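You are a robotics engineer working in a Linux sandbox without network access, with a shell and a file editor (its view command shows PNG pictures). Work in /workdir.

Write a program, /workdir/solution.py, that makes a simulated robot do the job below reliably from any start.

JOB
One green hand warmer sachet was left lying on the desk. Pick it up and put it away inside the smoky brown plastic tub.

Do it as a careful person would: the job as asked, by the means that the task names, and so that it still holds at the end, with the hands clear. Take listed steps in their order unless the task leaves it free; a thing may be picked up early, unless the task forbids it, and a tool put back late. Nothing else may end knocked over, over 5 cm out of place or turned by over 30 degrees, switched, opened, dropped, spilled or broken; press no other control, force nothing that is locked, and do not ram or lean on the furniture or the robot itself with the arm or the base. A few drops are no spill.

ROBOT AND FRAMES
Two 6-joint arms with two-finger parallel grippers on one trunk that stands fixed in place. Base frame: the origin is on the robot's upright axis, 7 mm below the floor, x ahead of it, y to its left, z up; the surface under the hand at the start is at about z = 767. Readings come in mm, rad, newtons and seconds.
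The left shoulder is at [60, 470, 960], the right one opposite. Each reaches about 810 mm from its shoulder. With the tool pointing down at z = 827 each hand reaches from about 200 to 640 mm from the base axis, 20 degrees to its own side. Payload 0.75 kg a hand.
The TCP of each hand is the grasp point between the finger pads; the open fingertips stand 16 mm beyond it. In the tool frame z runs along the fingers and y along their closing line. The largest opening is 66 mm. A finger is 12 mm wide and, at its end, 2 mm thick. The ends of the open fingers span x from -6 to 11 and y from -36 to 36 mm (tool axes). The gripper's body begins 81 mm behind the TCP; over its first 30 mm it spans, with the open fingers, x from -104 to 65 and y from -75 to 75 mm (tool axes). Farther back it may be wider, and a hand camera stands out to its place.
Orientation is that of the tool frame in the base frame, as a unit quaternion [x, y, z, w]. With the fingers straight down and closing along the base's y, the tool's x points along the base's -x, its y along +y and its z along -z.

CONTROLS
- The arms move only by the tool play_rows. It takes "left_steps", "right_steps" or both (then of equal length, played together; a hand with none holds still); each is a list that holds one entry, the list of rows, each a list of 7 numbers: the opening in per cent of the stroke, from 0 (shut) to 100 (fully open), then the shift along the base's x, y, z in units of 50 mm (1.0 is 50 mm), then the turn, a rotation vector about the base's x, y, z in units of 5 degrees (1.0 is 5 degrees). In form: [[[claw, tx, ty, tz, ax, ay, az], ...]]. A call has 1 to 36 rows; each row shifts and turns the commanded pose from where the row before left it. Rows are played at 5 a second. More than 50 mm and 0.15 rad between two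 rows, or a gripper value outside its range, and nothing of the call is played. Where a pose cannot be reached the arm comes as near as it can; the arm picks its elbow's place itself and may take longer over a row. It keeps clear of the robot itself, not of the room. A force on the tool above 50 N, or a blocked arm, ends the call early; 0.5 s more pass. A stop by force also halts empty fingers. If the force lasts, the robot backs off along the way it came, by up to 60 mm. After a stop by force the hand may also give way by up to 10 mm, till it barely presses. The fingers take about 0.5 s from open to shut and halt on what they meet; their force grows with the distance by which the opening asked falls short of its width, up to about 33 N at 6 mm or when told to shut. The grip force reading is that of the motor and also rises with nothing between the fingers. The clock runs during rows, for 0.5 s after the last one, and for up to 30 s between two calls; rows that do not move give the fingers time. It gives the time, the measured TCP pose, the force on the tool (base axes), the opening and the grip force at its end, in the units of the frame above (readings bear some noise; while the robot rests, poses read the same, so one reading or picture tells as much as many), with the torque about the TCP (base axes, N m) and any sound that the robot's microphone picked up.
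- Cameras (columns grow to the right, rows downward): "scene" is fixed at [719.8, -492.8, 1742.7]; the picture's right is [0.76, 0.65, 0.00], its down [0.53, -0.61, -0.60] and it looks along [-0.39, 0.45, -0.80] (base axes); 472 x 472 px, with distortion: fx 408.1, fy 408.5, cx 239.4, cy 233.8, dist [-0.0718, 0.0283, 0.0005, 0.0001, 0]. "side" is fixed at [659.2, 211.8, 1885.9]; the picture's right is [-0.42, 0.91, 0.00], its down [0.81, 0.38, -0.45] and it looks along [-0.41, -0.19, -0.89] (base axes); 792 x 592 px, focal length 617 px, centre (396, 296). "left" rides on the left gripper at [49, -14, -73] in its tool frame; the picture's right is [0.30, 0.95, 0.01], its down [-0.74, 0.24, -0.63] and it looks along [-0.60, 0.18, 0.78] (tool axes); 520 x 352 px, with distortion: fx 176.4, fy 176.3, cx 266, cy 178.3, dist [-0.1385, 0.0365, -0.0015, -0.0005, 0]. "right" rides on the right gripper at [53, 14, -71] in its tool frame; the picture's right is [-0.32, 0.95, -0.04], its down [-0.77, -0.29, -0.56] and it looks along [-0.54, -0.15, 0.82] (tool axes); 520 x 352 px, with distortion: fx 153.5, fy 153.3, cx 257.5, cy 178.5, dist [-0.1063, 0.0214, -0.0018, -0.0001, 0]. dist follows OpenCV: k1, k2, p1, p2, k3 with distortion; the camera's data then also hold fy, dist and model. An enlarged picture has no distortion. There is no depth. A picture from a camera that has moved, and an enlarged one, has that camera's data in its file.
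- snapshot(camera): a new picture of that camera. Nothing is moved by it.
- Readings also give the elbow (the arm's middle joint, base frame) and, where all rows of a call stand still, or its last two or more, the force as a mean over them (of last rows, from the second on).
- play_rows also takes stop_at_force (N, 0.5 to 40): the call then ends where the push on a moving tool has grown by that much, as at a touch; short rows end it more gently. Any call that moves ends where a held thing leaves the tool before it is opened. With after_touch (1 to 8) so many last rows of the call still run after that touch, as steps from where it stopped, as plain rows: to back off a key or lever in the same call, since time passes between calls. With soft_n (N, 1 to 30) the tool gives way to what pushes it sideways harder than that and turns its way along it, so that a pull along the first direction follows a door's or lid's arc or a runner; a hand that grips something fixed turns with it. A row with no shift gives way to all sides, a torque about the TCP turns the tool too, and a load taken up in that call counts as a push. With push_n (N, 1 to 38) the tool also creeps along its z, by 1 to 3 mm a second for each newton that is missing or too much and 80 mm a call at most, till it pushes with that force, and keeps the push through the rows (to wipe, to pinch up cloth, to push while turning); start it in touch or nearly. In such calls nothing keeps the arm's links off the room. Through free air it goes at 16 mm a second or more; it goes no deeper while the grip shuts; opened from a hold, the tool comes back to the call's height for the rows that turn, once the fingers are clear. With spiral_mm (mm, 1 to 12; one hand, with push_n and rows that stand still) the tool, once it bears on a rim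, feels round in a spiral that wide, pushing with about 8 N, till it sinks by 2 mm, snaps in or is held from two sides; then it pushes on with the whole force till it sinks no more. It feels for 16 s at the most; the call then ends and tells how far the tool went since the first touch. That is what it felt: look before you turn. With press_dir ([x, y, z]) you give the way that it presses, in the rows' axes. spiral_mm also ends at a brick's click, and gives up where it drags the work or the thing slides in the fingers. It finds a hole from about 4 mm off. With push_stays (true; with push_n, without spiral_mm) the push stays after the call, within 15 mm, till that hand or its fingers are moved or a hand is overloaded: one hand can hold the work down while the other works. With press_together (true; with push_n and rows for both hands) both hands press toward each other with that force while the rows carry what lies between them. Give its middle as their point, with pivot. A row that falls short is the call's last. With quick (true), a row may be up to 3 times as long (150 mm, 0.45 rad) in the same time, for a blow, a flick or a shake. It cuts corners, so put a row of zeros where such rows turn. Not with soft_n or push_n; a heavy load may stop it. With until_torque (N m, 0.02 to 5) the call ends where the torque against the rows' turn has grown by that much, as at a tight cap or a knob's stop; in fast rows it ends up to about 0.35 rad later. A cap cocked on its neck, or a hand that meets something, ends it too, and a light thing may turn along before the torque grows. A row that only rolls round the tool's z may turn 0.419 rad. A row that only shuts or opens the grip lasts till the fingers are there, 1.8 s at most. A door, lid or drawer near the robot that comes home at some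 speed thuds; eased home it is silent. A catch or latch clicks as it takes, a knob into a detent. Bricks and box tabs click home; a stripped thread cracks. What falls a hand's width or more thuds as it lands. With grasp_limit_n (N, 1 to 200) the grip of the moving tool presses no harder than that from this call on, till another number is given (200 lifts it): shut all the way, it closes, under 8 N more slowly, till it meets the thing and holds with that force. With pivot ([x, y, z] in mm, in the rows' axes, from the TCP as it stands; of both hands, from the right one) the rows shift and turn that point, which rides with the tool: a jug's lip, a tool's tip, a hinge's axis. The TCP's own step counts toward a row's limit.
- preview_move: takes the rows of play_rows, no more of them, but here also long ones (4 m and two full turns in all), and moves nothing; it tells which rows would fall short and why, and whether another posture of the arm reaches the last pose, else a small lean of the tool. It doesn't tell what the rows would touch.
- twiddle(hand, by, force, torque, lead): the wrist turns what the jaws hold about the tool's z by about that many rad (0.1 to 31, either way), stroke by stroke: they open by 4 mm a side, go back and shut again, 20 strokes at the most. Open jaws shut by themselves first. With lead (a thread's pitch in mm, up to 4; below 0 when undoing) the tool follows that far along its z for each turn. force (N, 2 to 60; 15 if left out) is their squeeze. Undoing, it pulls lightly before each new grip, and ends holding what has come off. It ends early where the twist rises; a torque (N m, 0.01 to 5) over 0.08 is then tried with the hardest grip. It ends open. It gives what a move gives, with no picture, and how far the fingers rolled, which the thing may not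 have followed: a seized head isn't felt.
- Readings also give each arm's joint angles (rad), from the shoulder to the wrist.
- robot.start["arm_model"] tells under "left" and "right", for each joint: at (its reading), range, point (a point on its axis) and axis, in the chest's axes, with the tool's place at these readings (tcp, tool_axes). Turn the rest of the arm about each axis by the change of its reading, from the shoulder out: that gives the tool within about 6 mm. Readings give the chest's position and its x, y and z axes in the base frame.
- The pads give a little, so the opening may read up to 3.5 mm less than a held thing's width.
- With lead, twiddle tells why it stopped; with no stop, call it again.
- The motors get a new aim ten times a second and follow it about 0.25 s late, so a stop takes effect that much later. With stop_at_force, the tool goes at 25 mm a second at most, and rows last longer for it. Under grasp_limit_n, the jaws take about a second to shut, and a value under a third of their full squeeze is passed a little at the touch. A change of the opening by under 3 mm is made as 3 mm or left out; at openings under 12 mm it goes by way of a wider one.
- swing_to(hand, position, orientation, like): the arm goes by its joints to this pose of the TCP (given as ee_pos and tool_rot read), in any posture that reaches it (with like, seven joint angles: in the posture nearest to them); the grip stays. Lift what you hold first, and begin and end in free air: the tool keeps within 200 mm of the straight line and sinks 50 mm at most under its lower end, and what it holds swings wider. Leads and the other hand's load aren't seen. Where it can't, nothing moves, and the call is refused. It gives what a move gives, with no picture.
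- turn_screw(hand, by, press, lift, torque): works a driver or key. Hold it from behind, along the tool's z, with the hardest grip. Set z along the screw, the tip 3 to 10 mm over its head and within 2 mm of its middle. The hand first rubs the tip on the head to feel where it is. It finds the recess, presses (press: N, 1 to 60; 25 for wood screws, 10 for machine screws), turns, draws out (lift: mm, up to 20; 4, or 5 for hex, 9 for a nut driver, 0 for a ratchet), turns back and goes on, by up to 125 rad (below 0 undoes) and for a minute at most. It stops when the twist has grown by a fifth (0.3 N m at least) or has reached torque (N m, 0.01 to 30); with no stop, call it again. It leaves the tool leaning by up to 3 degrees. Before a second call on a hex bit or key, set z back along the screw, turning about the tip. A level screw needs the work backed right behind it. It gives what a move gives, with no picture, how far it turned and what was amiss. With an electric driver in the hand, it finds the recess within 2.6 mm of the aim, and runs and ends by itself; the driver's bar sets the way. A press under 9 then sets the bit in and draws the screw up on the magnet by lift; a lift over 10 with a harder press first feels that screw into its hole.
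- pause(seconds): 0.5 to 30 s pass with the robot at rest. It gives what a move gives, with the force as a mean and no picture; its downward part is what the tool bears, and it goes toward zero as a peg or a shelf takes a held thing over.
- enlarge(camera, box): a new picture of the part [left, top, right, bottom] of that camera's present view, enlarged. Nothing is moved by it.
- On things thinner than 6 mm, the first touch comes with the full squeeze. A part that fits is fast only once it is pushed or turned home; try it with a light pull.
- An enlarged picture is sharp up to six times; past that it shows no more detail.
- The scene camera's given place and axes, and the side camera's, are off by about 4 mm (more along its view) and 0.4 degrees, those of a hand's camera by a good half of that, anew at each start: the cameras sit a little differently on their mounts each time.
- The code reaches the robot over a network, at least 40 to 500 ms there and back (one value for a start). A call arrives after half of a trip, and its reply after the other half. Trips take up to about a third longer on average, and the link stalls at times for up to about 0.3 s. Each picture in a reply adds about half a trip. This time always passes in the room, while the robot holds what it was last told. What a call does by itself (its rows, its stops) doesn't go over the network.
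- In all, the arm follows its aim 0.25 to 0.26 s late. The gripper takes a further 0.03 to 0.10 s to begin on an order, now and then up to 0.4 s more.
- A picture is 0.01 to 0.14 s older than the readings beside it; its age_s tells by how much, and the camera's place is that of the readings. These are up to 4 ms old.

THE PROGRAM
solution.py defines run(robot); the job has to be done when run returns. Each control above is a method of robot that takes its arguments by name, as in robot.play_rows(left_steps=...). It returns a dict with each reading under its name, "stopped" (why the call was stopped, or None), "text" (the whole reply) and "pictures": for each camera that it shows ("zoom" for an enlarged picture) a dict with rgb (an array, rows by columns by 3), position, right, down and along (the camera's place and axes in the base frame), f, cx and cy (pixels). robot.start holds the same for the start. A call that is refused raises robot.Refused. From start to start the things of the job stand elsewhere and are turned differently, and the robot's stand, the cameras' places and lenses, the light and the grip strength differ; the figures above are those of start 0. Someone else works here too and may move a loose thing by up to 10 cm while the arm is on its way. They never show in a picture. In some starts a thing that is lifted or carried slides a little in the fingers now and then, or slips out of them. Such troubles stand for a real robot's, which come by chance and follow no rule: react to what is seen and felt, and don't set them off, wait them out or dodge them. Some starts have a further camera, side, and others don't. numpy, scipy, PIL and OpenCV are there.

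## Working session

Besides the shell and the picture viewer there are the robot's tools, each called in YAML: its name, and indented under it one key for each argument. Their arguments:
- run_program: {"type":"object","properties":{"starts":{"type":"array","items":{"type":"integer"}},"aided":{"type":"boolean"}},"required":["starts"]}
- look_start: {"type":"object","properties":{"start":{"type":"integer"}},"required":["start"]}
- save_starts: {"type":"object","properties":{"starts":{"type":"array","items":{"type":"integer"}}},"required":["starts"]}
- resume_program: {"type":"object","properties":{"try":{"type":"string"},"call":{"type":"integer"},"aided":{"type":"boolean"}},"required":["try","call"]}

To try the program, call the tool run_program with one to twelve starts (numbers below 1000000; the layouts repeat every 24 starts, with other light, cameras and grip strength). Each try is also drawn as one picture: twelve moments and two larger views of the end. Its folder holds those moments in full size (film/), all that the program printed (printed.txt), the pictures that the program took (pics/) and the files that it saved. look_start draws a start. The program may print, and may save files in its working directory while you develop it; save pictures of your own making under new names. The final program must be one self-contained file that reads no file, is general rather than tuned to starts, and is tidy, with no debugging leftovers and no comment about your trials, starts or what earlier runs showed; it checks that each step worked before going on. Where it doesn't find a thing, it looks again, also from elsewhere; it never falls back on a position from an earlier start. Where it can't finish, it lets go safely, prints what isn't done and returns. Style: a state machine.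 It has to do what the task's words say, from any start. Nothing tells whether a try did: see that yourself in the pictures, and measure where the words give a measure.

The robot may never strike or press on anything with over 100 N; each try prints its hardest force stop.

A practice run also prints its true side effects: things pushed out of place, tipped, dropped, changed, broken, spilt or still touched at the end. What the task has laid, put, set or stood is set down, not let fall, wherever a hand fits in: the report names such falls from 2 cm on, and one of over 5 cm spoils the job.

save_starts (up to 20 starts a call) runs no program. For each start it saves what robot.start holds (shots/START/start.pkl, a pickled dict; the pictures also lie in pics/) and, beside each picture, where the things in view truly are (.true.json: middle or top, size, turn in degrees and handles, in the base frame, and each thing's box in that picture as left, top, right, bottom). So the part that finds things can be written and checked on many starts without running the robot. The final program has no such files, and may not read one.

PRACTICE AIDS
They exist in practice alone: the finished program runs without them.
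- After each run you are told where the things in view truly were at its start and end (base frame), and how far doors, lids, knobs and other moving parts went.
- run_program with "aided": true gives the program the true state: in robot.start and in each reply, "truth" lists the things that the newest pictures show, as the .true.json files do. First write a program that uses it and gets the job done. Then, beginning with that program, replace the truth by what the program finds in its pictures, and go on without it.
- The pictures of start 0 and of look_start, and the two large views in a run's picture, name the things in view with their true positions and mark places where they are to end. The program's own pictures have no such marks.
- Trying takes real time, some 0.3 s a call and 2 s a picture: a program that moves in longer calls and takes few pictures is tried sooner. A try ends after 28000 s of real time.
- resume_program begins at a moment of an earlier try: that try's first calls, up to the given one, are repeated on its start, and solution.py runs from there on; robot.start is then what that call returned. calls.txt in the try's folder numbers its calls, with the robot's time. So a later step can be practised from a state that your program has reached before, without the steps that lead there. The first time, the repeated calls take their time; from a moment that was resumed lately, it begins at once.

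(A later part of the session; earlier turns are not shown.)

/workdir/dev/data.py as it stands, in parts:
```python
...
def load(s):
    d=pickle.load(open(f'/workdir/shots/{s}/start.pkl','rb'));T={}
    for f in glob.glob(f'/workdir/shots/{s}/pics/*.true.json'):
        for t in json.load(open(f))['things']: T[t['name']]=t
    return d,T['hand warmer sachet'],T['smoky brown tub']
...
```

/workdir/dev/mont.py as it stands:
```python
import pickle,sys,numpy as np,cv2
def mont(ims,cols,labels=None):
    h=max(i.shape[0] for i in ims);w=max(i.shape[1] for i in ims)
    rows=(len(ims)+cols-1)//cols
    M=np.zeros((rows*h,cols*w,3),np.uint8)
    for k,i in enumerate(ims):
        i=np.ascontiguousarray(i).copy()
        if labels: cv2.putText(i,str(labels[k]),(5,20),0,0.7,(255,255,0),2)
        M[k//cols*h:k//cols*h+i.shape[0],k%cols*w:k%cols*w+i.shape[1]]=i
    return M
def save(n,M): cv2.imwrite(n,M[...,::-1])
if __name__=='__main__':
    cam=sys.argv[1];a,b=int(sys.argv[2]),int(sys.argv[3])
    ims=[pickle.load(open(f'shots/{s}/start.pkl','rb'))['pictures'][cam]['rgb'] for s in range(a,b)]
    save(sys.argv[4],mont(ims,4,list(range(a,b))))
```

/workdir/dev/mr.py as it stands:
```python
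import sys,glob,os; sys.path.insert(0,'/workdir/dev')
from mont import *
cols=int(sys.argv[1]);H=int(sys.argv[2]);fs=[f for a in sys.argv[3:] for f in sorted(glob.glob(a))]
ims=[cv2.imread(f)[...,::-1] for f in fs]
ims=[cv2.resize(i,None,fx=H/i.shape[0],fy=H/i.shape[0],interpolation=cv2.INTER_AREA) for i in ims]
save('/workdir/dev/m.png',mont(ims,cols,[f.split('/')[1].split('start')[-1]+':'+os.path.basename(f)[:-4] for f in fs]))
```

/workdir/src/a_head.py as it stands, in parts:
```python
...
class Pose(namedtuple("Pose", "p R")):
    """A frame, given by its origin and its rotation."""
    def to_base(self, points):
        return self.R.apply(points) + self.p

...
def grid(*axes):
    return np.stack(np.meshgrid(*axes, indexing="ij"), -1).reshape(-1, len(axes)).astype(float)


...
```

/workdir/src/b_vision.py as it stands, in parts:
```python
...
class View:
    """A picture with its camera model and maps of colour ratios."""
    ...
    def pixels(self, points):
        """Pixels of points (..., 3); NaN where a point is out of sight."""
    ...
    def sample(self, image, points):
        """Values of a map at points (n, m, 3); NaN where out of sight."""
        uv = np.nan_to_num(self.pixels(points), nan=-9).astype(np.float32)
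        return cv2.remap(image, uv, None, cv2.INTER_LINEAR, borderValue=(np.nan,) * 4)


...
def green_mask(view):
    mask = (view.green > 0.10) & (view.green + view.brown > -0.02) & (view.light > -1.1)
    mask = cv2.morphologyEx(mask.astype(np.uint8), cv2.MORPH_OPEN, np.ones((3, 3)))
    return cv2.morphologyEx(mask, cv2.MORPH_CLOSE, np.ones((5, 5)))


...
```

run_program:
  starts: [336,337,338,339,340,341,342,343,344,346,347,348]
  aided: true

```text
start 336: the program ran to its end; ended at 543 s after 339 calls; force stops 0; side effects: hand warmer sachet was let fall 3 cm into its place; picture: runs/045_start336/film.png
truly, at the start (base frame, mm): hand warmer sachet middle [446.0, -417.0, 771.0], turned 78.0 degrees; smoky brown tub middle [368.0, -215.0, 828.0], turned -160.0 degrees
truly, at the end (base frame, mm): hand warmer sachet middle [525.0, -407.0, 778.0]; smoky brown tub middle [368.0, -215.0, 828.0], turned -160.0 degrees; mug middle [633.0, -405.0, 815.0], turned 175.0 degrees; side unit top drawer middle [485.0, -360.0, 626.0], slid to 0.0 (shut 0.0, open 360.0); water bottle middle [782.0, -346.0, 874.0], turned -47.0 degrees; lid middle [782.0, -346.0, 977.0], turned -47.0 degrees; desk fan speed dial middle [757.0, -623.0, 814.0], turned to 0.0 degrees (shut 0.0, open 120.0); desk lamp middle [754.0, -192.0, 995.0], turned -86.0 degrees; desk fan vanes middle [785.0, -621.0, 1032.0], turned to 0.0 degrees (shut 0.0, open 180.0); desk lamp switch middle [829.0, -234.0, 789.0], slid to -0.0 (shut 0.0, open 2.0); desk fan middle [827.0, -618.0, 967.0], turned -86.0 degrees
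truly, parts that move: side unit top drawer slides from 0 (shut) to 360 (open) mm: 0 at the start, 0 to 0 on the way, 0 at the end; desk fan speed dial turns from 0 (shut) to 120 (open) degrees: 0 at the start, 0 to 0 on the way, 0 at the end; desk fan vanes turns from 0 (shut) to 180 (open) degrees: 0 at the start, 0 to 0 on the way, 0 at the end; side unit middle drawer slides from 0 (shut) to 360 (open) mm: 27.5 at the start, 27.5 to 27.5 on the way, 27.5 at the end; desk lamp switch slides from 0 (shut) to 2 (open) mm: -0 at the start, -0 to -0 on the way, -0 at the end

start 337: the program ran to its end; ended at 803 s after 438 calls; force stops 0; side effects: none; picture: runs/045_start337/film.png
truly, at the start (base frame, mm): hand warmer sachet middle [606.0, -99.0, 767.0], turned 31.0 degrees; smoky brown tub middle [495.0, 87.0, 824.0], turned 33.0 degrees
truly, at the end (base frame, mm): hand warmer sachet middle [679.0, -116.0, 770.0]; smoky brown tub middle [495.0, 87.0, 824.0], turned 33.0 degrees; mug middle [753.0, 103.0, 811.0], turned -108.0 degrees; side unit top drawer middle [597.0, -11.0, 622.0], slid to 64.1 (shut 0.0, open 360.0); desk fan speed dial middle [1020.0, 21.0, 810.0], turned to 0.0 degrees (shut 0.0, open 120.0); water bottle middle [894.0, 205.0, 870.0], turned -57.0 degrees; lid middle [894.0, 205.0, 973.0], turned -57.0 degrees; desk fan vanes middle [1040.0, 42.0, 1028.0], turned to 0.0 degrees (shut 0.0, open 180.0); desk fan middle [1069.0, 71.0, 963.0], turned -44.0 degrees
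truly, parts that move: side unit top drawer slides from 0 (shut) to 360 (open) mm: 64.1 at the start, 64.1 to 64.1 on the way, 64.1 at the end; desk fan speed dial turns from 0 (shut) to 120 (open) degrees: 0 at the start, 0 to 0 on the way, 0 at the end; desk fan vanes turns from 0 (shut) to 180 (open) degrees: 0 at the start, 0 to 0 on the way, 0 at the end; kitchen scale tare button slides from 0 (shut) to 2 (open) mm: -0 at the start, -0 to -0 on the way, -0 at the end

start 338: the program ran to its end; ended at 830 s after 453 calls; force stops 0; side effects: none; picture: runs/045_start338/film.png
truly, at the start (base frame, mm): hand warmer sachet middle [637.0, -190.0, 758.0], turned -11.0 degrees; smoky brown tub middle [397.0, 112.0, 816.0], turned -138.0 degrees; lid middle [745.0, 160.0, 965.0], turned -110.0 degrees
truly, at the end (base frame, mm): hand warmer sachet middle [646.0, -182.0, 760.0]; smoky brown tub middle [397.0, 112.0, 816.0], turned -138.0 degrees; mug middle [672.0, 19.0, 802.0], turned -118.0 degrees; desk fan speed dial middle [937.0, -46.0, 802.0], turned to 0.0 degrees (shut 0.0, open 120.0); water bottle middle [745.0, 160.0, 861.0], turned -110.0 degrees; lid middle [745.0, 160.0, 965.0], turned -110.0 degrees; desk fan vanes middle [959.0, -28.0, 1020.0], turned to 0.0 degrees (shut 0.0, open 180.0); kitchen scale tare button middle [936.0, -385.0, 774.0], slid to -0.0 (shut 0.0, open 2.0); desk fan middle [991.0, -1.0, 954.0], turned -50.0 degrees; kitchen scale middle [1023.0, -333.0, 764.0], turned -92.0 degrees
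truly, parts that move: side unit top drawer slides from 0 (shut) to 360 (open) mm: 0 at the start, 0 to 0 on the way, 0 at the end; desk fan speed dial turns from 0 (shut) to 120 (open) degrees: 0 at the start, 0 to 0 on the way, 0 at the end; desk fan vanes turns from 0 (shut) to 180 (open) degrees: 0 at the start, 0 to 0 on the way, 0 at the end; side unit middle drawer slides from 0 (shut) to 360 (open) mm: 36 at the start, 36 to 36 on the way, 36 at the end; kitchen scale tare button slides from 0 (shut) to 2 (open) mm: -0 at the start, -0 to -0 on the way, -0 at the end

start 339: the program ran to its end; ended at 519 s after 257 calls; force stops 0; side effects: warmer is still touched; picture: runs/045_start339/film.png
truly, at the start (base frame, mm): hand warmer sachet middle [489.0, -124.0, 761.0], turned 141.0 degrees; smoky brown tub middle [353.0, 34.0, 819.0], turned 139.0 degrees
truly, at the end (base frame, mm): hand warmer sachet middle [545.0, -54.0, 916.0]; smoky brown tub middle [353.0, 34.0, 819.0], turned 139.0 degrees; mug middle [743.0, 24.0, 805.0], turned -62.0 degrees; side unit top drawer middle [560.0, 9.0, 617.0], slid to 0.0 (shut 0.0, open 360.0); lid middle [757.0, 201.0, 968.0], turned -71.0 degrees; water bottle middle [757.0, 201.0, 864.0], turned -71.0 degrees; desk fan speed dial middle [937.0, -21.0, 805.0], turned to 0.0 degrees (shut 0.0, open 120.0); desk fan vanes middle [958.0, -2.0, 1023.0], turned to 0.0 degrees (shut 0.0, open 180.0); desk fan middle [988.0, 27.0, 957.0], turned -47.0 degrees; desk lamp middle [662.0, 310.0, 986.0], turned -47.0 degrees
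truly, parts that move: side unit top drawer slides from 0 (shut) to 360 (open) mm: 0 at the start, 0 to 0 on the way, 0 at the end; desk fan speed dial turns from 0 (shut) to 120 (open) degrees: 0 at the start, 0 to 0 on the way, 0 at the end; side unit middle drawer slides from 0 (shut) to 360 (open) mm: 0 at the start, 0 to 0 on the way, 0 at the end; desk fan vanes turns from 0 (shut) to 180 (open) degrees: 0 at the start, 0 to 0 on the way, 0 at the end
no pinch 7 app ali cho ! R

start 340: the program ran to its end; ended at 681 s after 415 calls; force stops 0; side effects: warmer was dropped, not set down; hand warmer sachet was let fall 15 cm into its place; picture: runs/045_start340/film.png
truly, at the start (base frame, mm): hand warmer sachet middle [603.0, -202.0, 760.0], turned 97.0 degrees; smoky brown tub middle [432.0, -48.0, 818.0], turned -36.0 degrees
truly, at the end (base frame, mm): hand warmer sachet middle [619.0, -201.0, 762.0]; smoky brown tub middle [432.0, -47.0, 818.0], turned -36.0 degrees; mug middle [696.0, 23.0, 804.0], turned -94.0 degrees; side unit top drawer middle [574.0, -16.0, 615.0], slid to 0.0 (shut 0.0, open 360.0); desk fan vanes middle [972.0, -13.0, 1022.0], turned to 0.0 degrees (shut 0.0, open 180.0); water bottle middle [818.0, 185.0, 863.0], turned -49.0 degrees; lid middle [818.0, 185.0, 967.0], turned -49.0 degrees; desk fan middle [1001.0, 16.0, 956.0], turned -45.0 degrees
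truly, parts that move: side unit top drawer slides from 0 (shut) to 360 (open) mm: 0 at the start, 0 to 0 on the way, 0 at the end; desk fan speed dial turns from 0 (shut) to 120 (open) degrees: 0 at the start, 0 to 0 on the way, 0 at the end; kitchen scale tare button slides from 0 (shut) to 2 (open) mm: -0 at the start, -0 to -0 on the way, -0 at the end; side unit middle drawer slides from 0 (shut) to 360 (open) mm: 0 at the start, 0 to 0 on the way, 0 at the end; desk fan vanes turns from 0 (shut) to 180 (open) degrees: 0 at the start, 0 to 0 on the way, 0 at the end

start 341: the program ran to its end; ended at 702 s after 414 calls; force stops 0; side effects: none; picture: runs/045_start341/film.png
truly, at the start (base frame, mm): hand warmer sachet middle [615.0, -165.0, 772.0], turned -166.0 degrees; smoky brown tub middle [418.0, -29.0, 830.0], turned -134.0 degrees
truly, at the end (base frame, mm): hand warmer sachet middle [601.0, -177.0, 774.0]; smoky brown tub middle [418.0, -29.0, 830.0], turned -134.0 degrees; mug middle [699.0, -1.0, 816.0], turned -135.0 degrees; side unit top drawer middle [586.0, -54.0, 628.0], slid to 0.0 (shut 0.0, open 360.0); water bottle middle [844.0, 84.0, 875.0], turned -19.0 degrees; lid middle [844.0, 84.0, 979.0], turned -19.0 degrees; desk fan speed dial middle [962.0, -93.0, 816.0], turned to 0.0 degrees (shut 0.0, open 120.0); desk fan vanes middle [983.0, -73.0, 1034.0], turned to 0.0 degrees (shut 0.0, open 180.0); desk fan middle [1014.0, -46.0, 968.0], turned -48.0 degrees
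truly, parts that move: side unit top drawer slides from 0 (shut) to 360 (open) mm: 0 at the start, 0 to 0 on the way, 0 at the end; desk fan speed dial turns from 0 (shut) to 120 (open) degrees: 0 at the start, 0 to 0 on the way, 0 at the end; desk fan vanes turns from 0 (shut) to 180 (open) degrees: 0 at the start, 0 to 0 on the way, 0 at the end; side unit middle drawer slides from 0 (shut) to 360 (open) mm: 0 at the start, 0 to 0 on the way, 0 at the end; desk lamp switch slides from 0 (shut) to 2 (open) mm: -0 at the start, -0 to -0 on the way, -0 at the end

start 342: the program ran to its end; ended at 687 s after 397 calls; force stops 0; side effects: none; picture: runs/045_start342/film.png
truly, at the start (base frame, mm): hand warmer sachet middle [580.0, -242.0, 771.0], turned 160.0 degrees; smoky brown tub middle [467.0, -32.0, 828.0], turned 36.0 degrees
truly, at the end (base frame, mm): hand warmer sachet middle [581.0, -202.0, 772.0]; smoky brown tub middle [467.0, -32.0, 828.0], turned 36.0 degrees; mug middle [719.0, -79.0, 815.0], turned -147.0 degrees; water bottle middle [784.0, 90.0, 874.0], turned -93.0 degrees; desk fan speed dial middle [947.0, -122.0, 815.0], turned to 0.0 degrees (shut 0.0, open 120.0); lid middle [784.0, 90.0, 977.0], turned -93.0 degrees; desk fan vanes middle [969.0, -104.0, 1033.0], turned to 0.0 degrees (shut 0.0, open 180.0); desk fan middle [1001.0, -78.0, 967.0], turned -51.0 degrees
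truly, parts that move: side unit top drawer slides from 0 (shut) to 360 (open) mm: 0 at the start, 0 to 0 on the way, 0 at the end; desk fan speed dial turns from 0 (shut) to 120 (open) degrees: 0 at the start, 0 to 0 on the way, 0 at the end; desk fan vanes turns from 0 (shut) to 180 (open) degrees: 0 at the start, 0 to 0 on the way, 0 at the end

start 343: the program ran to its end; ended at 842 s after 508 calls; force stops 0; side effects: none; picture: runs/045_start343/film.png
truly, at the start (base frame, mm): hand warmer sachet middle [542.0, -62.0, 762.0], turned -27.0 degrees; smoky brown tub middle [351.0, 49.0, 820.0], turned 135.0 degrees
truly, at the end (base frame, mm): hand warmer sachet middle [561.0, -65.0, 768.0]; smoky brown tub middle [351.0, 49.0, 820.0], turned 135.0 degrees; mug middle [694.0, 67.0, 806.0], turned -70.0 degrees; water bottle middle [804.0, 95.0, 865.0], turned -18.0 degrees; lid middle [804.0, 95.0, 969.0], turned -18.0 degrees; desk fan speed dial middle [947.0, -4.0, 806.0], turned to 0.0 degrees (shut 0.0, open 120.0); desk fan vanes middle [968.0, 16.0, 1024.0], turned to 0.0 degrees (shut 0.0, open 180.0)
truly, parts that move: side unit top drawer slides from 0 (shut) to 360 (open) mm: 0 at the start, 0 to 0 on the way, 0 at the end; desk fan speed dial turns from 0 (shut) to 120 (open) degrees: 0 at the start, 0 to 0 on the way, 0 at the end; side unit middle drawer slides from 0 (shut) to 360 (open) mm: 58.6 at the start, 58.6 to 58.6 on the way, 58.6 at the end; desk fan vanes turns from 0 (shut) to 180 (open) degrees: 0 at the start, 0 to 0 on the way, 0 at the end

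start 344: the program ran to its end; ended at 717 s after 427 calls; force stops 0; side effects: none; picture: runs/045_start344/film.png
truly, at the start (base frame, mm): hand warmer sachet middle [569.0, -98.0, 757.0], turned 134.0 degrees; smoky brown tub middle [445.0, 32.0, 815.0], turned 29.0 degrees
truly, at the end (base frame, mm): hand warmer sachet middle [573.0, -86.0, 760.0]; smoky brown tub middle [445.0, 32.0, 815.0], turned 29.0 degrees; mug middle [725.0, -73.0, 801.0], turned -128.0 degrees; side unit top drawer middle [611.0, -40.0, 612.0], slid to 0.0 (shut 0.0, open 360.0); water bottle middle [817.0, 83.0, 860.0], turned -61.0 degrees; lid middle [817.0, 83.0, 964.0], turned -61.0 degrees; desk lamp middle [722.0, 258.0, 982.0], turned -49.0 degrees
truly, parts that move: side unit top drawer slides from 0 (shut) to 360 (open) mm: 0 at the start, 0 to 0 on the way, 0 at the end; desk fan speed dial turns from 0 (shut) to 120 (open) degrees: 0 at the start, 0 to 0 on the way, 0 at the end; side unit middle drawer slides from 0 (shut) to 360 (open) mm: 0 at the start, 0 to 0 on the way, 0 at the end; desk lamp switch slides from 0 (shut) to 2 (open) mm: -0 at the start, -0 to -0 on the way, -0 at the end; desk fan vanes turns from 0 (shut) to 180 (open) degrees: 0 at the start, 0 to 0 on the way, 0 at the end

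start 346: the program ran to its end; ended at 349 s after 221 calls; force stops 0; side effects: none; picture: runs/045_start346/film.png
truly, at the start (base frame, mm): hand warmer sachet middle [520.0, -122.0, 758.0], turned -169.0 degrees; smoky brown tub middle [446.0, 72.0, 816.0], turned -139.0 degrees
truly, at the end (base frame, mm): hand warmer sachet middle [543.0, -95.0, 761.0]; smoky brown tub middle [446.0, 72.0, 816.0], turned -139.0 degrees
truly, parts that move: side unit top drawer slides from 0 (shut) to 360 (open) mm: 0 at the start, 0 to 0 on the way, 0 at the end
no pinch 7 ali ! bac sur !

start 347: the program ran to its end; ended at 698 s after 424 calls; force stops 0; side effects: none; picture: runs/045_start347/film.png
truly, at the start (base frame, mm): hand warmer sachet middle [496.0, -67.0, 767.0], turned -53.0 degrees; smoky brown tub middle [415.0, 89.0, 825.0], turned 32.0 degrees
truly, at the end (base frame, mm): hand warmer sachet middle [515.0, -60.0, 770.0]; smoky brown tub middle [415.0, 89.0, 825.0], turned 32.0 degrees; mug middle [681.0, 81.0, 811.0], turned -160.0 degrees; water bottle middle [766.0, 182.0, 870.0], turned -61.0 degrees; lid middle [766.0, 182.0, 974.0], turned -61.0 degrees
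truly, parts that move: side unit top drawer slides from 0 (shut) to 360 (open) mm: 0 at the start, 0 to 0 on the way, 0 at the end; kitchen scale tare button slides from 0 (shut) to 2 (open) mm: -0 at the start, -0 to -0 on the way, -0 at the end

start 348: the program ran to its end; ended at 546 s after 362 calls; force stops 0; side effects: warmer was dropped, not set down; hand warmer sachet was let fall 5 cm into its place; picture: runs/045_start348/film.png
truly, at the start (base frame, mm): hand warmer sachet middle [401.0, -529.0, 759.0], turned 140.0 degrees; smoky brown tub middle [337.0, -221.0, 817.0], turned 23.0 degrees; lid middle [688.0, -363.0, 966.0], turned -87.0 degrees; mug middle [532.0, -391.0, 803.0], turned -159.0 degrees
truly, at the end (base frame, mm): hand warmer sachet middle [510.0, -516.0, 761.0]; smoky brown tub middle [337.0, -221.0, 817.0], turned 23.0 degrees; mug middle [532.0, -391.0, 803.0], turned -159.0 degrees; water bottle middle [688.0, -363.0, 862.0], turned -87.0 degrees; lid middle [688.0, -363.0, 966.0], turned -87.0 degrees; desk fan speed dial middle [701.0, -632.0, 803.0], turned to 0.0 degrees (shut 0.0, open 120.0); desk fan vanes middle [730.0, -630.0, 1021.0], turned to 0.0 degrees (shut 0.0, open 180.0); desk fan middle [771.0, -626.0, 955.0], turned -85.0 degrees; side unit top drawer middle [382.0, -378.0, 614.0], slid to 43.3 (shut 0.0, open 360.0); kitchen scale middle [605.0, -869.0, 765.0], turned -90.0 degrees; desk lamp middle [691.0, -202.0, 983.0], turned -85.0 degrees; desk lamp cord middle [873.0, -352.0, 773.0]; desk lamp plug middle [923.0, -393.0, 866.0], turned -85.0 degrees; pen pot middle [782.0, -831.0, 805.0], turned -174.0 degrees
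truly, parts that move: desk fan speed dial turns from 0 (shut) to 120 (open) degrees: 0 at the start, 0 to 0 on the way, 0 at the end; side unit top drawer slides from 0 (shut) to 360 (open) mm: 43.3 at the start, 43.3 to 43.3 on the way, 43.3 at the end; desk fan vanes turns from 0 (shut) to 180 (open) degrees: 0 at the start, 0 to 0 on the way, 0 at the end; side unit middle drawer slides from 0 (shut) to 360 (open) mm: 0 at the start, 0 to 0 on the way, 0 at the end; desk lamp switch slides from 0 (shut) to 2 (open) mm: -0 at the start, -0 to -0 on the way, -0 at the end; kitchen scale tare button slides from 0 (shut) to 2 (open) mm: -0 at the start, -0 to -0 on the way, -0 at the end
```

```bash
cd /workdir; cat > dev/gs.py <<'E'
import sys,glob,collections,numpy as np
R=collections.defaultdict(list);S=collections.Counter()
for f in sorted(sum((glob.glob(g+'/res.txt') for g in sys.argv[1:]),[])):
    for l in open(f):
        w=l.split()
        if w[0]=='SNAG': S[w[1]]+=1;continue
        R[w[0]].append((f.split('start')[1][:3],int(w[1]),int(w[2][1:]),float(w[4]),[float(x) for x in w[8].split('>')],int(w[10]),int(w[11])))
for k,v in R.items():
    miss=[r for r in v if r[6]==0];lost=[r for r in v if r[6]>75];ok=[r for r in v if 0<r[6]<=75]
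    print(k,'n',len(v),'miss',len(miss),'lost',len(lost),'snag',S[k],'hang',np.percentile([r[6] for r in ok],[10,50,90]).round(),'creep',np.percentile([r[6]-r[5] for r in ok],[10,50,90]).round(),'f',np.percentile([r[4][2] for r in ok],[0,10,50,90]).round(1))
    print('  miss',*['%s/%d:t%d,%.1f'%(*r[:3],r[4][0]) for r in miss]);print('  lost',*['%s/%d:h%d,f%.1f'%(*r[:2],r[5],r[4][1]) for r in lost])
E
python dev/gs.py 'runs/045*'
```

```text
g8w n 44 miss 8 lost 0 snag 0 hang [12. 22. 34.] creep [-1.  1.  5.] f [0.  0.2 1.1 4.2]
  miss 336/0:t0,2.5 336/3:t0,0.0 336/6:t0,3.5 341/2:t25,6.6 342/1:t0,2.8 342/10:t5,3.2 346/1:t0,0.8 348/0:t0,0.2
  lost
cur n 45 miss 0 lost 3 snag 1 hang [10. 24. 36.] creep [-1.  1.  9.] f [ 0.4  4.1  5.9 12.2]
  miss
  lost 337/9:h25,f5.7 340/6:h22,f17.4 340/9:h26,f5.2
g8 n 45 miss 6 lost 0 snag 0 hang [11. 22. 31.] creep [0. 1. 2.] f [0.  0.1 0.7 2.2]
  miss 338/9:t15,9.4 340/7:t25,0.2 346/0:t0,0.1 346/3:t5,1.1 348/2:t0,0.0 348/11:t0,3.5
  lost
```

```bash
cd /workdir; tail -3 runs/045_start340/res.txt; cat runs/045_start336/res.txt runs/045_start348/res.txt; cat >> dev/gs.py <<'E'
    for a,b in((0,7),(8,17),(18,27),(28,60)):
        u=[r for r in v if a<=r[2]<=b];o=[r[5] for r in u if r[6]]
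        print('   tilt',a,b,'n',len(u),'miss',sum(r[6]==0 for r in u),'hang',np.percentile(o,[10,50,90]).round() if o else '',end=';')
    print()
E
python dev/gs.py 'runs/045*' | grep -v '^  [ml]'; for s in 336 348 346; do grep -A4 'VARIANT g8' runs/045_start$s/log.txt | grep 'left the' | sed 's/ F \[[^]]*\]//; s/ T \[.*//; s/(hand).*now the//' | dev/sq 150; done
```

```text
cur 9 t30 sh 1.03 w 3.8>0.0 f 6.1>5.2>21.8 hang 26 116
g8 10 t40 sh 0.27 w 7.7>7.7 f 0.5>0.9>0.3 hang 23 23
g8w 11 t25 sh 0.72 w 7.9>7.9 f 1.5>0.2>1.0 hang 26 27
g8w 0 t0 sh 0.96 w 8.5>7.7 f 2.5>0.1>0.1 hang 108 0
cur 1 t0 sh 0.92 w 10.9>2.0 f 4.2>4.1>4.1 hang 15 29
g8 2 t0 sh 0.92 w 11.8>8.3 f 0.2>0.0>0.0 hang 36 37
g8w 3 t0 sh 0.91 w 11.2>8.2 f 0.0>0.1>0.1 hang 117 0
cur 4 t0 sh 0.91 w 4.9>1.9 f 5.8>7.3>8.0 hang 23 23
g8 5 t0 sh 0.91 w 8.9>7.2 f 0.5>0.5>0.5 hang 34 45
g8w 6 t0 sh 0.91 w 9.5>7.6 f 3.5>0.1>0.1 hang 113 0
cur 7 t0 sh 0.93 w 11.3>1.1 f 4.2>13.8>12.6 hang 46 47
g8 8 t0 sh 0.52 w 13.0>7.4 f 2.0>0.1>0.1 hang 21 23
g8w 9 t0 sh 0.30 w 6.5>7.7 f 6.9>1.7>1.6 hang 12 12
cur 10 t0 sh 0.25 w 12.6>2.0 f 6.2>6.7>6.4 hang 2 2
g8 11 t10 sh 0.25 w 4.6>7.3 f 0.0>0.7>1.1 hang 8 9
g8w 0 t0 sh 0.96 w 7.5>7.5 f 0.2>0.0>0.0 hang 106 0
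cur 1 t0 sh 1.01 w 3.6>1.7 f 8.3>8.4>8.3 hang 37 36
g8 2 t0 sh 0.71 w 11.7>8.1 f 0.0>0.0>0.0 hang 109 0
g8w 3 t0 sh 0.71 w 8.3>7.5 f 5.3>2.6>2.7 hang 39 40
cur 4 t0 sh 0.32 w 2.1>2.7 f 7.8>7.0>7.7 hang 17 17
g8 5 t0 sh 0.33 w 8.7>8.8 f 5.5>5.1>6.1 hang 15 15
g8w 6 t0 sh 0.33 w 8.4>7.7 f 3.0>1.7>1.5 hang 12 11
cur 7 t0 sh 0.32 w 12.9>12.6 f 5.3>4.0>4.8 hang 14 15
g8 8 t0 sh 0.32 w 9.7>7.8 f 13.5>1.7>1.7 hang 22 22
g8w 9 t0 sh 0.48 w 9.1>7.6 f 5.5>0.5>0.4 hang 26 27
cur 10 t0 sh 0.33 w 11.8>1.9 f 6.5>6.4>7.3 hang 16 34
g8 11 t0 sh 0.33 w 9.0>7.0 f 3.5>0.1>0.1 hang 118 0
g8w n 44 miss 8 lost 0 snag 0 hang [12. 22. 34.] creep [-1.  1.  5.] f [0.  0.2 1.1 4.2]
   tilt 0 7 n 13 miss 7 hang [ 9. 16. 32.];   tilt 8 17 n 10 miss 0 hang [ 9. 22. 27.];   tilt 18 27 n 12 miss 1 hang [13. 18. 26.];   tilt 28 60 n 9 miss 0 hang [15. 22. 27.];
cur n 45 miss 0 lost 3 snag 1 hang [10. 24. 36.] creep [-1.  1.  9.] f [ 0.4  4.1  5.9 12.2]
   tilt 0 7 n 12 miss 0 hang [14. 20. 36.];   tilt 8 17 n 15 miss 0 hang [10. 24. 27.];   tilt 18 27 n 8 miss 0 hang [14. 24. 31.];   tilt 28 60 n 10 miss 0 hang [ 9. 22. 28.];
g8 n 45 miss 6 lost 0 snag 0 hang [11. 22. 31.] creep [0. 1. 2.] f [0.  0.1 0.7 2.2]
   tilt 0 7 n 16 miss 4 hang [15. 22. 33.];   tilt 8 17 n 10 miss 1 hang [10. 23. 27.];   tilt 18 27 n 10 miss 1 hang [12. 24. 28.];   tilt 28 60 n 9 miss 0 hang [11. 15. 29.];
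 13 r 23.4 [-0. -0. 106.9] -> [424.6 -415.2 816.6] w 7.7 0.1 stopped in row 4 (hand): the held thing left the tool; the commanded pose is now the S [4
 62 r 95.7 [0. 0. 0.] -> [455.1 -392.5 786.1] w 12 1.5 stopped in row 2 (hand): the held thing left the tool; the commanded pose is now the S [462 -39
 93 r 145.2 [0. 0. 0.] -> [478.3 -400.8 785] w 9.1 5.1 stopped in row 2 (hand): the held thing left the tool; the commanded pose is now the S [480 -39
 146 r 222.6 [0. 0. 0.] -> [461 -395.1 786.2] w 8.9 0.5 stopped in row 3 (hand): the held thing left the tool; the commanded pose is now the S [465 -4
 175 r 270.2 [0. 0. 0.] -> [476.2 -407.4 785.2] w 13 2.7 stopped in row 2 (hand): the held thing left the tool; the commanded pose is now the S [475 -
 176 r 271.5 [0. 0. 0.] -> [477.5 -406.5 785.2] w 9.5 3.5 stopped in row 2 (hand): the held thing left the tool; the commanded pose is now the S [474 
 177 r 272.9 [0. 0. 107.] -> [474 -406.6 788.8] w 4.8 1.5 stopped in row 1 (hand): the held thing left the tool; the commanded pose is now the S [467 
 227 r 346.9 [0. 0. 0.] -> [499.3 -385.5 785.8] w 11.5 4.1 stopped in row 2 (hand): the held thing left the tool; the commanded pose is now the S [496
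 228 r 348.2 [0. 0. 0.] -> [500.4 -385.4 786.8] w 13 2 stopped in row 2 (hand): the held thing left the tool; the commanded pose is now the S [497 -38
 256 r 396.2 [0. 0. 0.] -> [452.1 -422.4 784.6] w 10.1 6.1 stopped in row 1 (hand): the held thing left the tool; the commanded pose is now the S [456
 257 r 397.1 [0. 0. 0.] -> [453.1 -422.2 785.1] w 6.5 6.9 stopped in row 1 (hand): the held thing left the tool; the commanded pose is now the S [457 
 317 r 501.2 [0. 0. 0.] -> [456.7 -361.1 785.6] w 11.9 0.5 stopped in row 2 (hand): the held thing left the tool; the commanded pose is now the S [453
 19 r 30.8 [0. 0. 0.] -> [448.8 -539.7 773.1] w 7.5 0.2 stopped in row 2 (hand): the held thing left the tool; the commanded pose is now the S [454 -5
 71 r 105.8 [0. 0. 0.] -> [482 -499.3 773.5] w 12.8 3.5 stopped in row 2 (hand): the held thing left the tool; the commanded pose is now the S [484 -5
 72 r 106.9 [0. 0. 0.] -> [482.2 -499 773.9] w 11.7 0 stopped in row 2 (hand): the held thing left the tool; the commanded pose is now the S [489 -505
 91 r 128.9 [0. 0. 0.] -> [504.8 -493.1 773.5] w 10.8 2.2 stopped in row 2 (hand): the held thing left the tool; the commanded pose is now the S [506 
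 93 r 132 [0. 0. 106.1] -> [509 -490.8 773.2] w 7.6 3.2 stopped in row 1 (hand): the held thing left the tool; the commanded pose is now the S [507 -4
 156 r 232.1 [0. 0. 0.] -> [484.7 -492.9 773.3] w 12 3.8 stopped in row 2 (hand): the held thing left the tool; the commanded pose is now the S [483 -
 157 r 233.4 [0. 0. 0.] -> [487.5 -493.3 774.5] w 8.7 5.5 stopped in row 1 (hand): the held thing left the tool; the commanded pose is now the S [484 
 188 r 282.1 [0. 0. 0.] -> [488.8 -507.2 773.5] w 8.4 3 stopped in row 3 (hand): the held thing left the tool; the commanded pose is now the S [487 -5
 189 r 284 [0. -0. 106.4] -> [485.9 -507.4 821.1] w 7.7 1.2 stopped in row 5 (hand): the held thing left the tool; the commanded pose is now the S [48
 251 r 380.4 [0. 0. 0.] -> [499 -519 773.3] w 12.9 4.3 stopped in row 2 (hand): the held thing left the tool; the commanded pose is now the S [496 -51
 253 r 384.9 [0. 0. 105.5] -> [495.2 -518.6 853.9] w 7.9 2 stopped in row 8 (hand): the held thing left the tool; the commanded pose is now the S [492
 285 r 432.7 [0. 0. 0.] -> [464.1 -518.7 773.1] w 9.1 5.5 stopped in row 3 (hand): the held thing left the tool; the commanded pose is now the S [471 
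 286 r 434.6 [-0. 0. 105.9] -> [457.8 -517.8 815.8] w 7.6 0.1 stopped in row 4 (hand): the held thing left the tool; the commanded pose is now the S [
 350 r 533.2 [0. 0. 0.] -> [495.4 -513.2 773.4] w 9 3.5 stopped in row 3 (hand): the held thing left the tool; the commanded pose is now the S [494 -5
 351 r 534.5 [0. 0. 105.6] -> [492 -512.4 776.2] w 8.2 3.7 stopped in row 1 (hand): the held thing left the tool; the commanded pose is now the S [491
 352 r 536.8 [3.4 -0.8 102.8] -> [490.7 -512 842.9] w 7 0.1 stopped in row 6 (hand): the held thing left the tool; the commanded pose is now the S [49
 33 r 50.7 [0. 0. 0.] -> [514.2 -121.1 773.3] w 12.5 0 stopped in row 2 (hand): the held thing left the tool; the commanded pose is now the S [512 -12
 95 r 147.3 [0. 0. 0.] -> [533.3 -95.2 773] w 8.8 1.1 stopped in row 2 (hand): the held thing left the tool; the commanded pose is now the S [537 -110
 116 r 174.5 [0. 0. 0.] -> [507.1 -79.8 771.1] w 8.5 1.9 stopped in row 1 (hand): the held thing left the tool; the commanded pose is now the S [510 -
 185 r 288.2 [0. 0. 0.] -> [517.7 -115.3 771.6] w 11.8 0.1 stopped in row 2 (hand): the held thing left the tool; the commanded pose is now the S [517
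```

```bash
cd /workdir; cat runs/045_start340/res.txt; echo; cat runs/045_start337/res.txt | tail -4; tail -12 runs/045_start340/log.txt | sed 's/ F \[[^]]*\]//; s/ T \[.*//; s/(hand).*now the//' | dev/sq 130; for s in 337 340; do echo $s; grep -B1 'left the' runs/045_start$s/log.txt | awk '{print}' | sed 's/ F \[[^]]*\]//; s/ T \[.*//; s/(hand).*now the//' | dev/sq 130 | grep -E ' (8[1-9]|9[0-9])[0-9](\.[0-9])?\] w'; done
```

```text
cur 0 t10 sh 1.00 w 1.0>1.9 f 21.8>6.4>7.4 hang 28 34
g8 1 t20 sh 0.99 w 8.4>7.7 f 1.7>0.6>0.2 hang 27 27
g8w 2 t20 sh 0.95 w 7.4>7.7 f 0.1>0.1>0.1 hang 25 27
cur 3 t20 sh 0.79 w 1.4>1.4 f 13.2>13.8>13.5 hang 25 26
g8 4 t25 sh 0.61 w 7.9>7.7 f 1.7>1.1>0.7 hang 14 14
g8w 5 t30 sh 0.81 w 7.7>7.2 f 1.3>0.7>0.0 hang 26 25
cur 6 t20 sh 0.73 w 10.8>0.0 f 3.5>17.4>7.7 hang 22 130
g8 7 t25 sh 0.97 w 8.2>8.2 f 0.2>0.0>0.0 hang 123 0
g8w 8 t25 sh 0.72 w 12.5>7.2 f 3.4>3.0>0.2 hang 26 36
cur 9 t30 sh 1.03 w 3.8>0.0 f 6.1>5.2>21.8 hang 26 116
g8 10 t40 sh 0.27 w 7.7>7.7 f 0.5>0.9>0.3 hang 23 23
g8w 11 t25 sh 0.72 w 7.9>7.9 f 1.5>0.2>1.0 hang 26 27

g8w 8 t35 sh 0.81 w 9.7>8.2 f 3.1>1.1>1.1 hang 25 26
cur 9 t35 sh 0.78 w 3.6>0.0 f 7.1>5.7>14.8 hang 25 151
g8 10 t50 sh 0.39 w 6.7>8.0 f 8.2>2.4>2.8 hang 34 35
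g8w 11 t35 sh 0.26 w 7.1>8.0 f 8.3>4.4>5.1 hang 9 13
 403 r 663.6 [4.4 0.9 -88.5] -> [618.1 -199.6 908.9] w 7.9 0.6 S [614 -197 882]
 404 r 664.9 [2.2 3.8 -23.3] -> [620.2 -197.1 886.1] w 7.9 1.3 S [616 -195 859]
 406 r 669.1 [0. 0. 0.] -> [620.1 -197 885.9] w 7.9 1 S [615 -195 859]
 407 r 671.4 [-9. -8. -79.2] -> [610.5 -202.6 812.7] w 7.9 0.8 S [604 -199 788]
 408 r 672.5 [0. 0. 0.] -> [610.3 -202.6 812.5] w 12.2 1 S [604 -199 788]
 409 r 674 [0. 0. 0.] -> [609.7 -202.6 810.1] w 22.3 2.9 S [602 -197 786]
 410 r 675.1 [0. 0. 0.] -> [608.5 -203.5 808.3] w 34.6 0.1 S [601 -201 771]
 411 r 676.2 [0. 0. 0.] -> [608.5 -203.5 808.3] w 46.6 0 S [605 -201 772]
 412 r 677.3 [0. 0. 0.] -> [608.5 -203.5 808.3] w 60.5 0 S [619 -201 762]
 413 r 679.4 [0. 0. 95.4] -> [606.7 -204.1 872.6] w 60.5 0 S [619 -201 762]
 414 r 680.6 [1.8 0.6 31.1] -> [610.9 -203.9 903.1] w 60.5 0 S [619 -201 762]
 sachet 415 [621.6 -195.2 762.2] share 0.59 tips [14.9 -2.2]
337
 273 r 498 [0.3 0.7 105.5] -> [681.5 -160.3 858.9] w 8.2 3.5 S [694 -158 847]
 274 r 499.7 [0.5 -0.4 27.1] -> [683.5 -159.6 887.6] w 8.2 3.1 stopped in row 3 (hand): the held thing left the tool; the commande
 281 r 511 [5.6 -1.7 -26.6] -> [682.9 -160.6 887] w 8.2 4.4 S [696 -159 876]
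 283 r 515.4 [-2.6 -0.6 85.4] -> [682 -162.4 879.9] w 8.2 4.1 stopped in row 2 (hand): the held thing left the tool; the commanded
 356 r 654.3 [6.7 -2.4 -27.5] -> [692.6 -168 886.7] w 0.8 22.7 S [712 -175 849]
 358 r 658.5 [0. 0. 0.] -> [692.1 -168.2 886.1] w 0 14.8 stopped in row 1 (hand): the held thing left the tool; the commanded pose
340
 229 r 388.6 [-5.3 -2.5 87.5] -> [629.7 -200.5 979.7] w 1 15.6 S [639 -192 932]
 231 r 392.8 [0.7 0. -95.7] -> [629.5 -202.5 979.1] w 0 7.5 stopped in row 1 (hand): the held thing left the tool; the commanded p
 285 r 468.8 [-5.1 -2.4 87. ] -> [628.5 -201.3 979.4] w 8.2 3.1 S [639 -188 955]
 287 r 473.1 [-0.4 0.1 -95.6] -> [628.9 -201.9 978.6] w 7.2 0 stopped in row 1 (hand): the held thing left the tool; the commanded
 326 r 536.6 [3.2 0.5 -27.4] -> [690.8 -196.5 885.8] w 0 25.7 S [694 -203 843]
 328 r 541.1 [-3.5 -2.1 84. ] -> [691.2 -196.5 876.3] w 0 21.3 stopped in row 1 (hand): the held thing left the tool; the commande
```

```bash
cd /workdir; cat runs/045_start336/pics/$(ls runs/045_start336/pics | grep right.json | sed -n 3p); head -5 runs/045_start336/calls.txt | cut -c1-150; cat > dev/held.py <<'E'
import sys,glob,re,json,os; sys.path.insert(0,'dev')
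exec(''.join(open(f).read() for f in sorted(glob.glob('src/*.py'))))
pat=re.compile(r'^\s+(\d+) ([rl]) ([\d.]+) \[(.*?)\] -> \[(.*?)\] F \[(.*?)\] w (\S+) (\S+) (.*?)S (\[.*?\]|None)')
def cases(globs):
  for f in sorted(sum((glob.glob(g+'/log.txt') for g in globs),[])):
    d=os.path.dirname(f);R=[(np.array(eval('['+m[5]+']')),float(m[7]),np.array(eval(m[10]) or [0,0,0])) for m in map(pat.match,open(f)) if m]
    if not R: continue
    desk=R[0][2][2]-5;R=[r for r in R if r[1]<13 and r[0][2]>desk+85]
    for j in sorted(glob.glob(d+'/pics/*right.json')):
        p=json.load(open(j));e=np.array(p['position']);A=np.array([p['right'],p['down'],p['along']])
        if j.endswith('000_right.json'): continue
        yield j,p,e,A,R,desk
E
python - <<'E'
import glob
for f in sorted(glob.glob('/workdir/runs/045_start336/pics/*right.png'))[:14]: print(f[-13:],end=' ')
E
sed -n 1,22p runs/045_start336/calls.txt | cut -c1-60
```

```text
{"position": [457.8, -371.6, 878.6], "right": [0.8667, -0.4914, 0.0858], "down": [-0.4547, -0.7075, 0.541], "along": [-0.2051, -0.5079, -0.8366], "f": 134.4, "cx": 261.3, "cy": 174.6, "fy": 134.0, "dist": [-0.086, 0.0115, -0.0007, 0.0012, 0], "model": "radial", "age_s": 0.036}1 0.1 s snapshot
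2 0.2 s snapshot
3 9.8 s play_rows
4 9.9 s snapshot
5 12.2 s play_rows
000_right.png 005_right.png 007_right.png 012_right.png 018_right.png 026_right.png 029_right.png 031_right.png 036_right.png 042_right.png 066_right.png 069_right.png 071_right.png 076_right.png 1 0.1 s snapshot
2 0.2 s snapshot
3 9.8 s play_rows
4 9.9 s snapshot
5 12.2 s play_rows
6 12.3 s snapshot
7 13.9 s play_rows
8 15.6 s play_rows
9 17.2 s play_rows
10 17.2 s snapshot
11 19.7 s play_rows
12 21.7 s play_rows
13 23.4 s play_rows
14 25.3 s play_rows
15 25.4 s snapshot
16 26.4 s play_rows
17 27.5 s play_rows
18 28.5 s play_rows
19 29.5 s play_rows
20 30.3 s play_rows
21 31.5 s play_rows
22 31.6 s snapshot
```

```bash
cd /workdir; cat > dev/held.py <<'E'
import sys,glob,re,json,os,pickle; sys.path.insert(0,'dev')
exec(''.join(open(f).read() for f in sorted(glob.glob('src/*.py'))))
pat=re.compile(r'^\s+(\d+) ([rl]) ([\d.]+) \[(.*?)\] -> \[(.*?)\] F \[(.*?)\] w (\S+) (\S+) (.*?)S (\[.*?\]|None)')
def cases(globs):
  for f in sorted(sum((glob.glob(g+'/log.txt') for g in globs),[])):
    d=os.path.dirname(f);R={int(m[1]):(np.array(eval('['+m[5]+']')),float(m[7]),np.array(eval(m[10]) or [0,0,0]),m[2]) for m in map(pat.match,open(f)) if m}
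    if not R: continue
    desk=R[min(R)][2][2]-5
    snaps=[int(l.split()[0]) for l in open(d+'/calls.txt') if 'snapshot' in l]
    pics=[j for j in sorted(glob.glob(d+'/pics/*.json'),key=lambda j:int(os.path.basename(j).split('_')[0])) if '/000_' not in j and 'true' not in j]
    if len(snaps)!=len(pics): continue
    for n,j in zip(snaps,pics):
        k=[i for i in R if i<n]
        if not k: continue
        tcp,w,S,a=R[max(k)]
        if os.path.basename(j).split('_')[1][0]==a and 'side' not in j and 'scene' not in j and w<13 and tcp[2]>desk+85:
            p=json.load(open(j));p['rgb']=cv2.imread(j[:-4]+'png')[...,::-1]
            yield j,View(p),tcp,w,np.linalg.norm(S-tcp)<65,tcp[2]-desk
def share(view,tcp):
    u,v=view.pixels(tcp[None])[0];m=green_mask(view)
    y,x=np.indices(m.shape);r=np.hypot(x-u,y-v)/view.focal[0]
    return [m[r<a].mean() for a in(.35,.6,.9)]
if __name__=='__main__':
    O=[(j,*share(v,t),w,h,z) for j,v,t,w,h,z in cases(sys.argv[1:])];pickle.dump(O,open('/tmp/held.pkl','wb'))
    for h in(1,0):
        A=np.array([o[1:4] for o in O if o[5]==h]);print(h,len(A));print(np.percentile(A,[0,2,10,50,90,100],axis=0).round(3).T)
E
python dev/held.py 'runs/045*' 'runs/044*' 'runs/030*' 'runs/01[4589]*'
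```

```text
1 247
[[0.021 0.03  0.062 0.136 0.219 0.353]
 [0.007 0.018 0.037 0.101 0.155 0.302]
 [0.003 0.008 0.017 0.05  0.08  0.155]]
0 14
[[0.    0.003 0.012 0.066 0.127 0.153]
 [0.023 0.024 0.034 0.088 0.153 0.155]
 [0.02  0.023 0.029 0.075 0.092 0.1  ]]
```

```bash
cd /workdir; python - <<'E' > /tmp/l.txt
import pickle,random
O=pickle.load(open('/tmp/held.pkl','rb'))
H=sorted([o for o in O if o[5]],key=lambda o:o[2]);N=[o for o in O if not o[5]]
random.seed(1)
G=[o for o in H if o[4]>6]
print(*[o[0][:-4]+'png' for o in H[:4]+random.sample(G,8)+N[:8:2]])
E
python dev/mr.py 4 240 $(cat /tmp/l.txt)
```

```text
(no output)
```

View /workdir/dev/m.png

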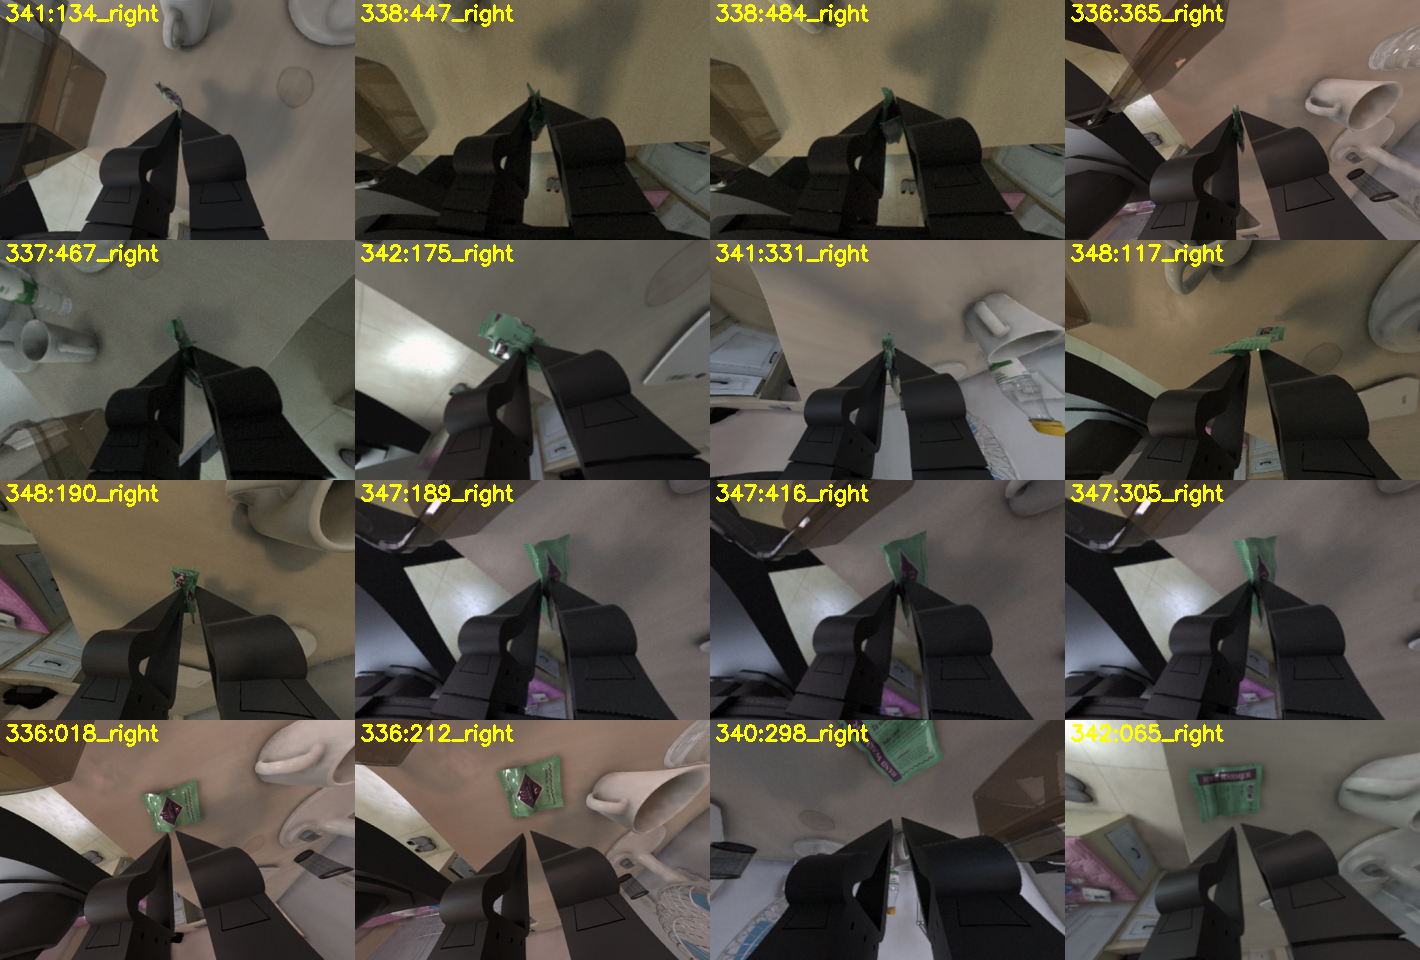

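```bash
cd /workdir; cat > dev/held2.py <<'E'
import sys; sys.path.insert(0,'dev')
from held import *
def tips(j,view):
    p0=json.load(open(os.path.dirname(j)+'/000_'+os.path.basename(j).split('_')[1]))
    A0=np.array([p0['right'],p0['down'],p0['along']]);return Rot.from_matrix(view.axes.T@A0)*DOWN
O=[]
for j,v,t,w,h,z in cases(sys.argv[1:]):
    p=Pose(t+tips(j,v).apply(TIP),tips(j,v));m=green_mask(v).astype(np.float32)
    O.append((j,h,z,*[np.mean(f(v.sample(im,p.to_base(grid(*[np.linspace(-r,r,9)]*3))[None]))) for r in(8,14,20) for im,f in((m,lambda x:x),(v.green,lambda x:x>.1))]))
for h in(1,0):
    A=np.array([o[3:] for o in O if o[1]==h]);print(h,len(A));print(np.percentile(A,[0,2,10,25,50,75,100],axis=0).round(3).T)
E
python dev/held2.py 'runs/045*' 'runs/044*' 'runs/030*' 'runs/01[4589]*'
```

```text
1 247
[[0.005 0.014 0.044 0.094 0.204 0.399 0.873]
 [0.08  0.134 0.256 0.367 0.598 0.731 0.985]
 [0.043 0.059 0.112 0.167 0.232 0.333 0.714]
 [0.06  0.138 0.234 0.323 0.461 0.612 0.878]
 [0.019 0.054 0.11  0.176 0.239 0.294 0.622]
 [0.049 0.122 0.215 0.282 0.39  0.489 0.8  ]]
0 14
[[0.    0.    0.    0.    0.    0.175 0.336]
 [0.    0.    0.    0.007 0.016 0.186 0.433]
 [0.    0.    0.    0.021 0.049 0.221 0.343]
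 [0.    0.001 0.005 0.023 0.064 0.227 0.351]
 [0.    0.    0.014 0.074 0.125 0.206 0.309]
 [0.003 0.004 0.02  0.106 0.142 0.206 0.311]]
```

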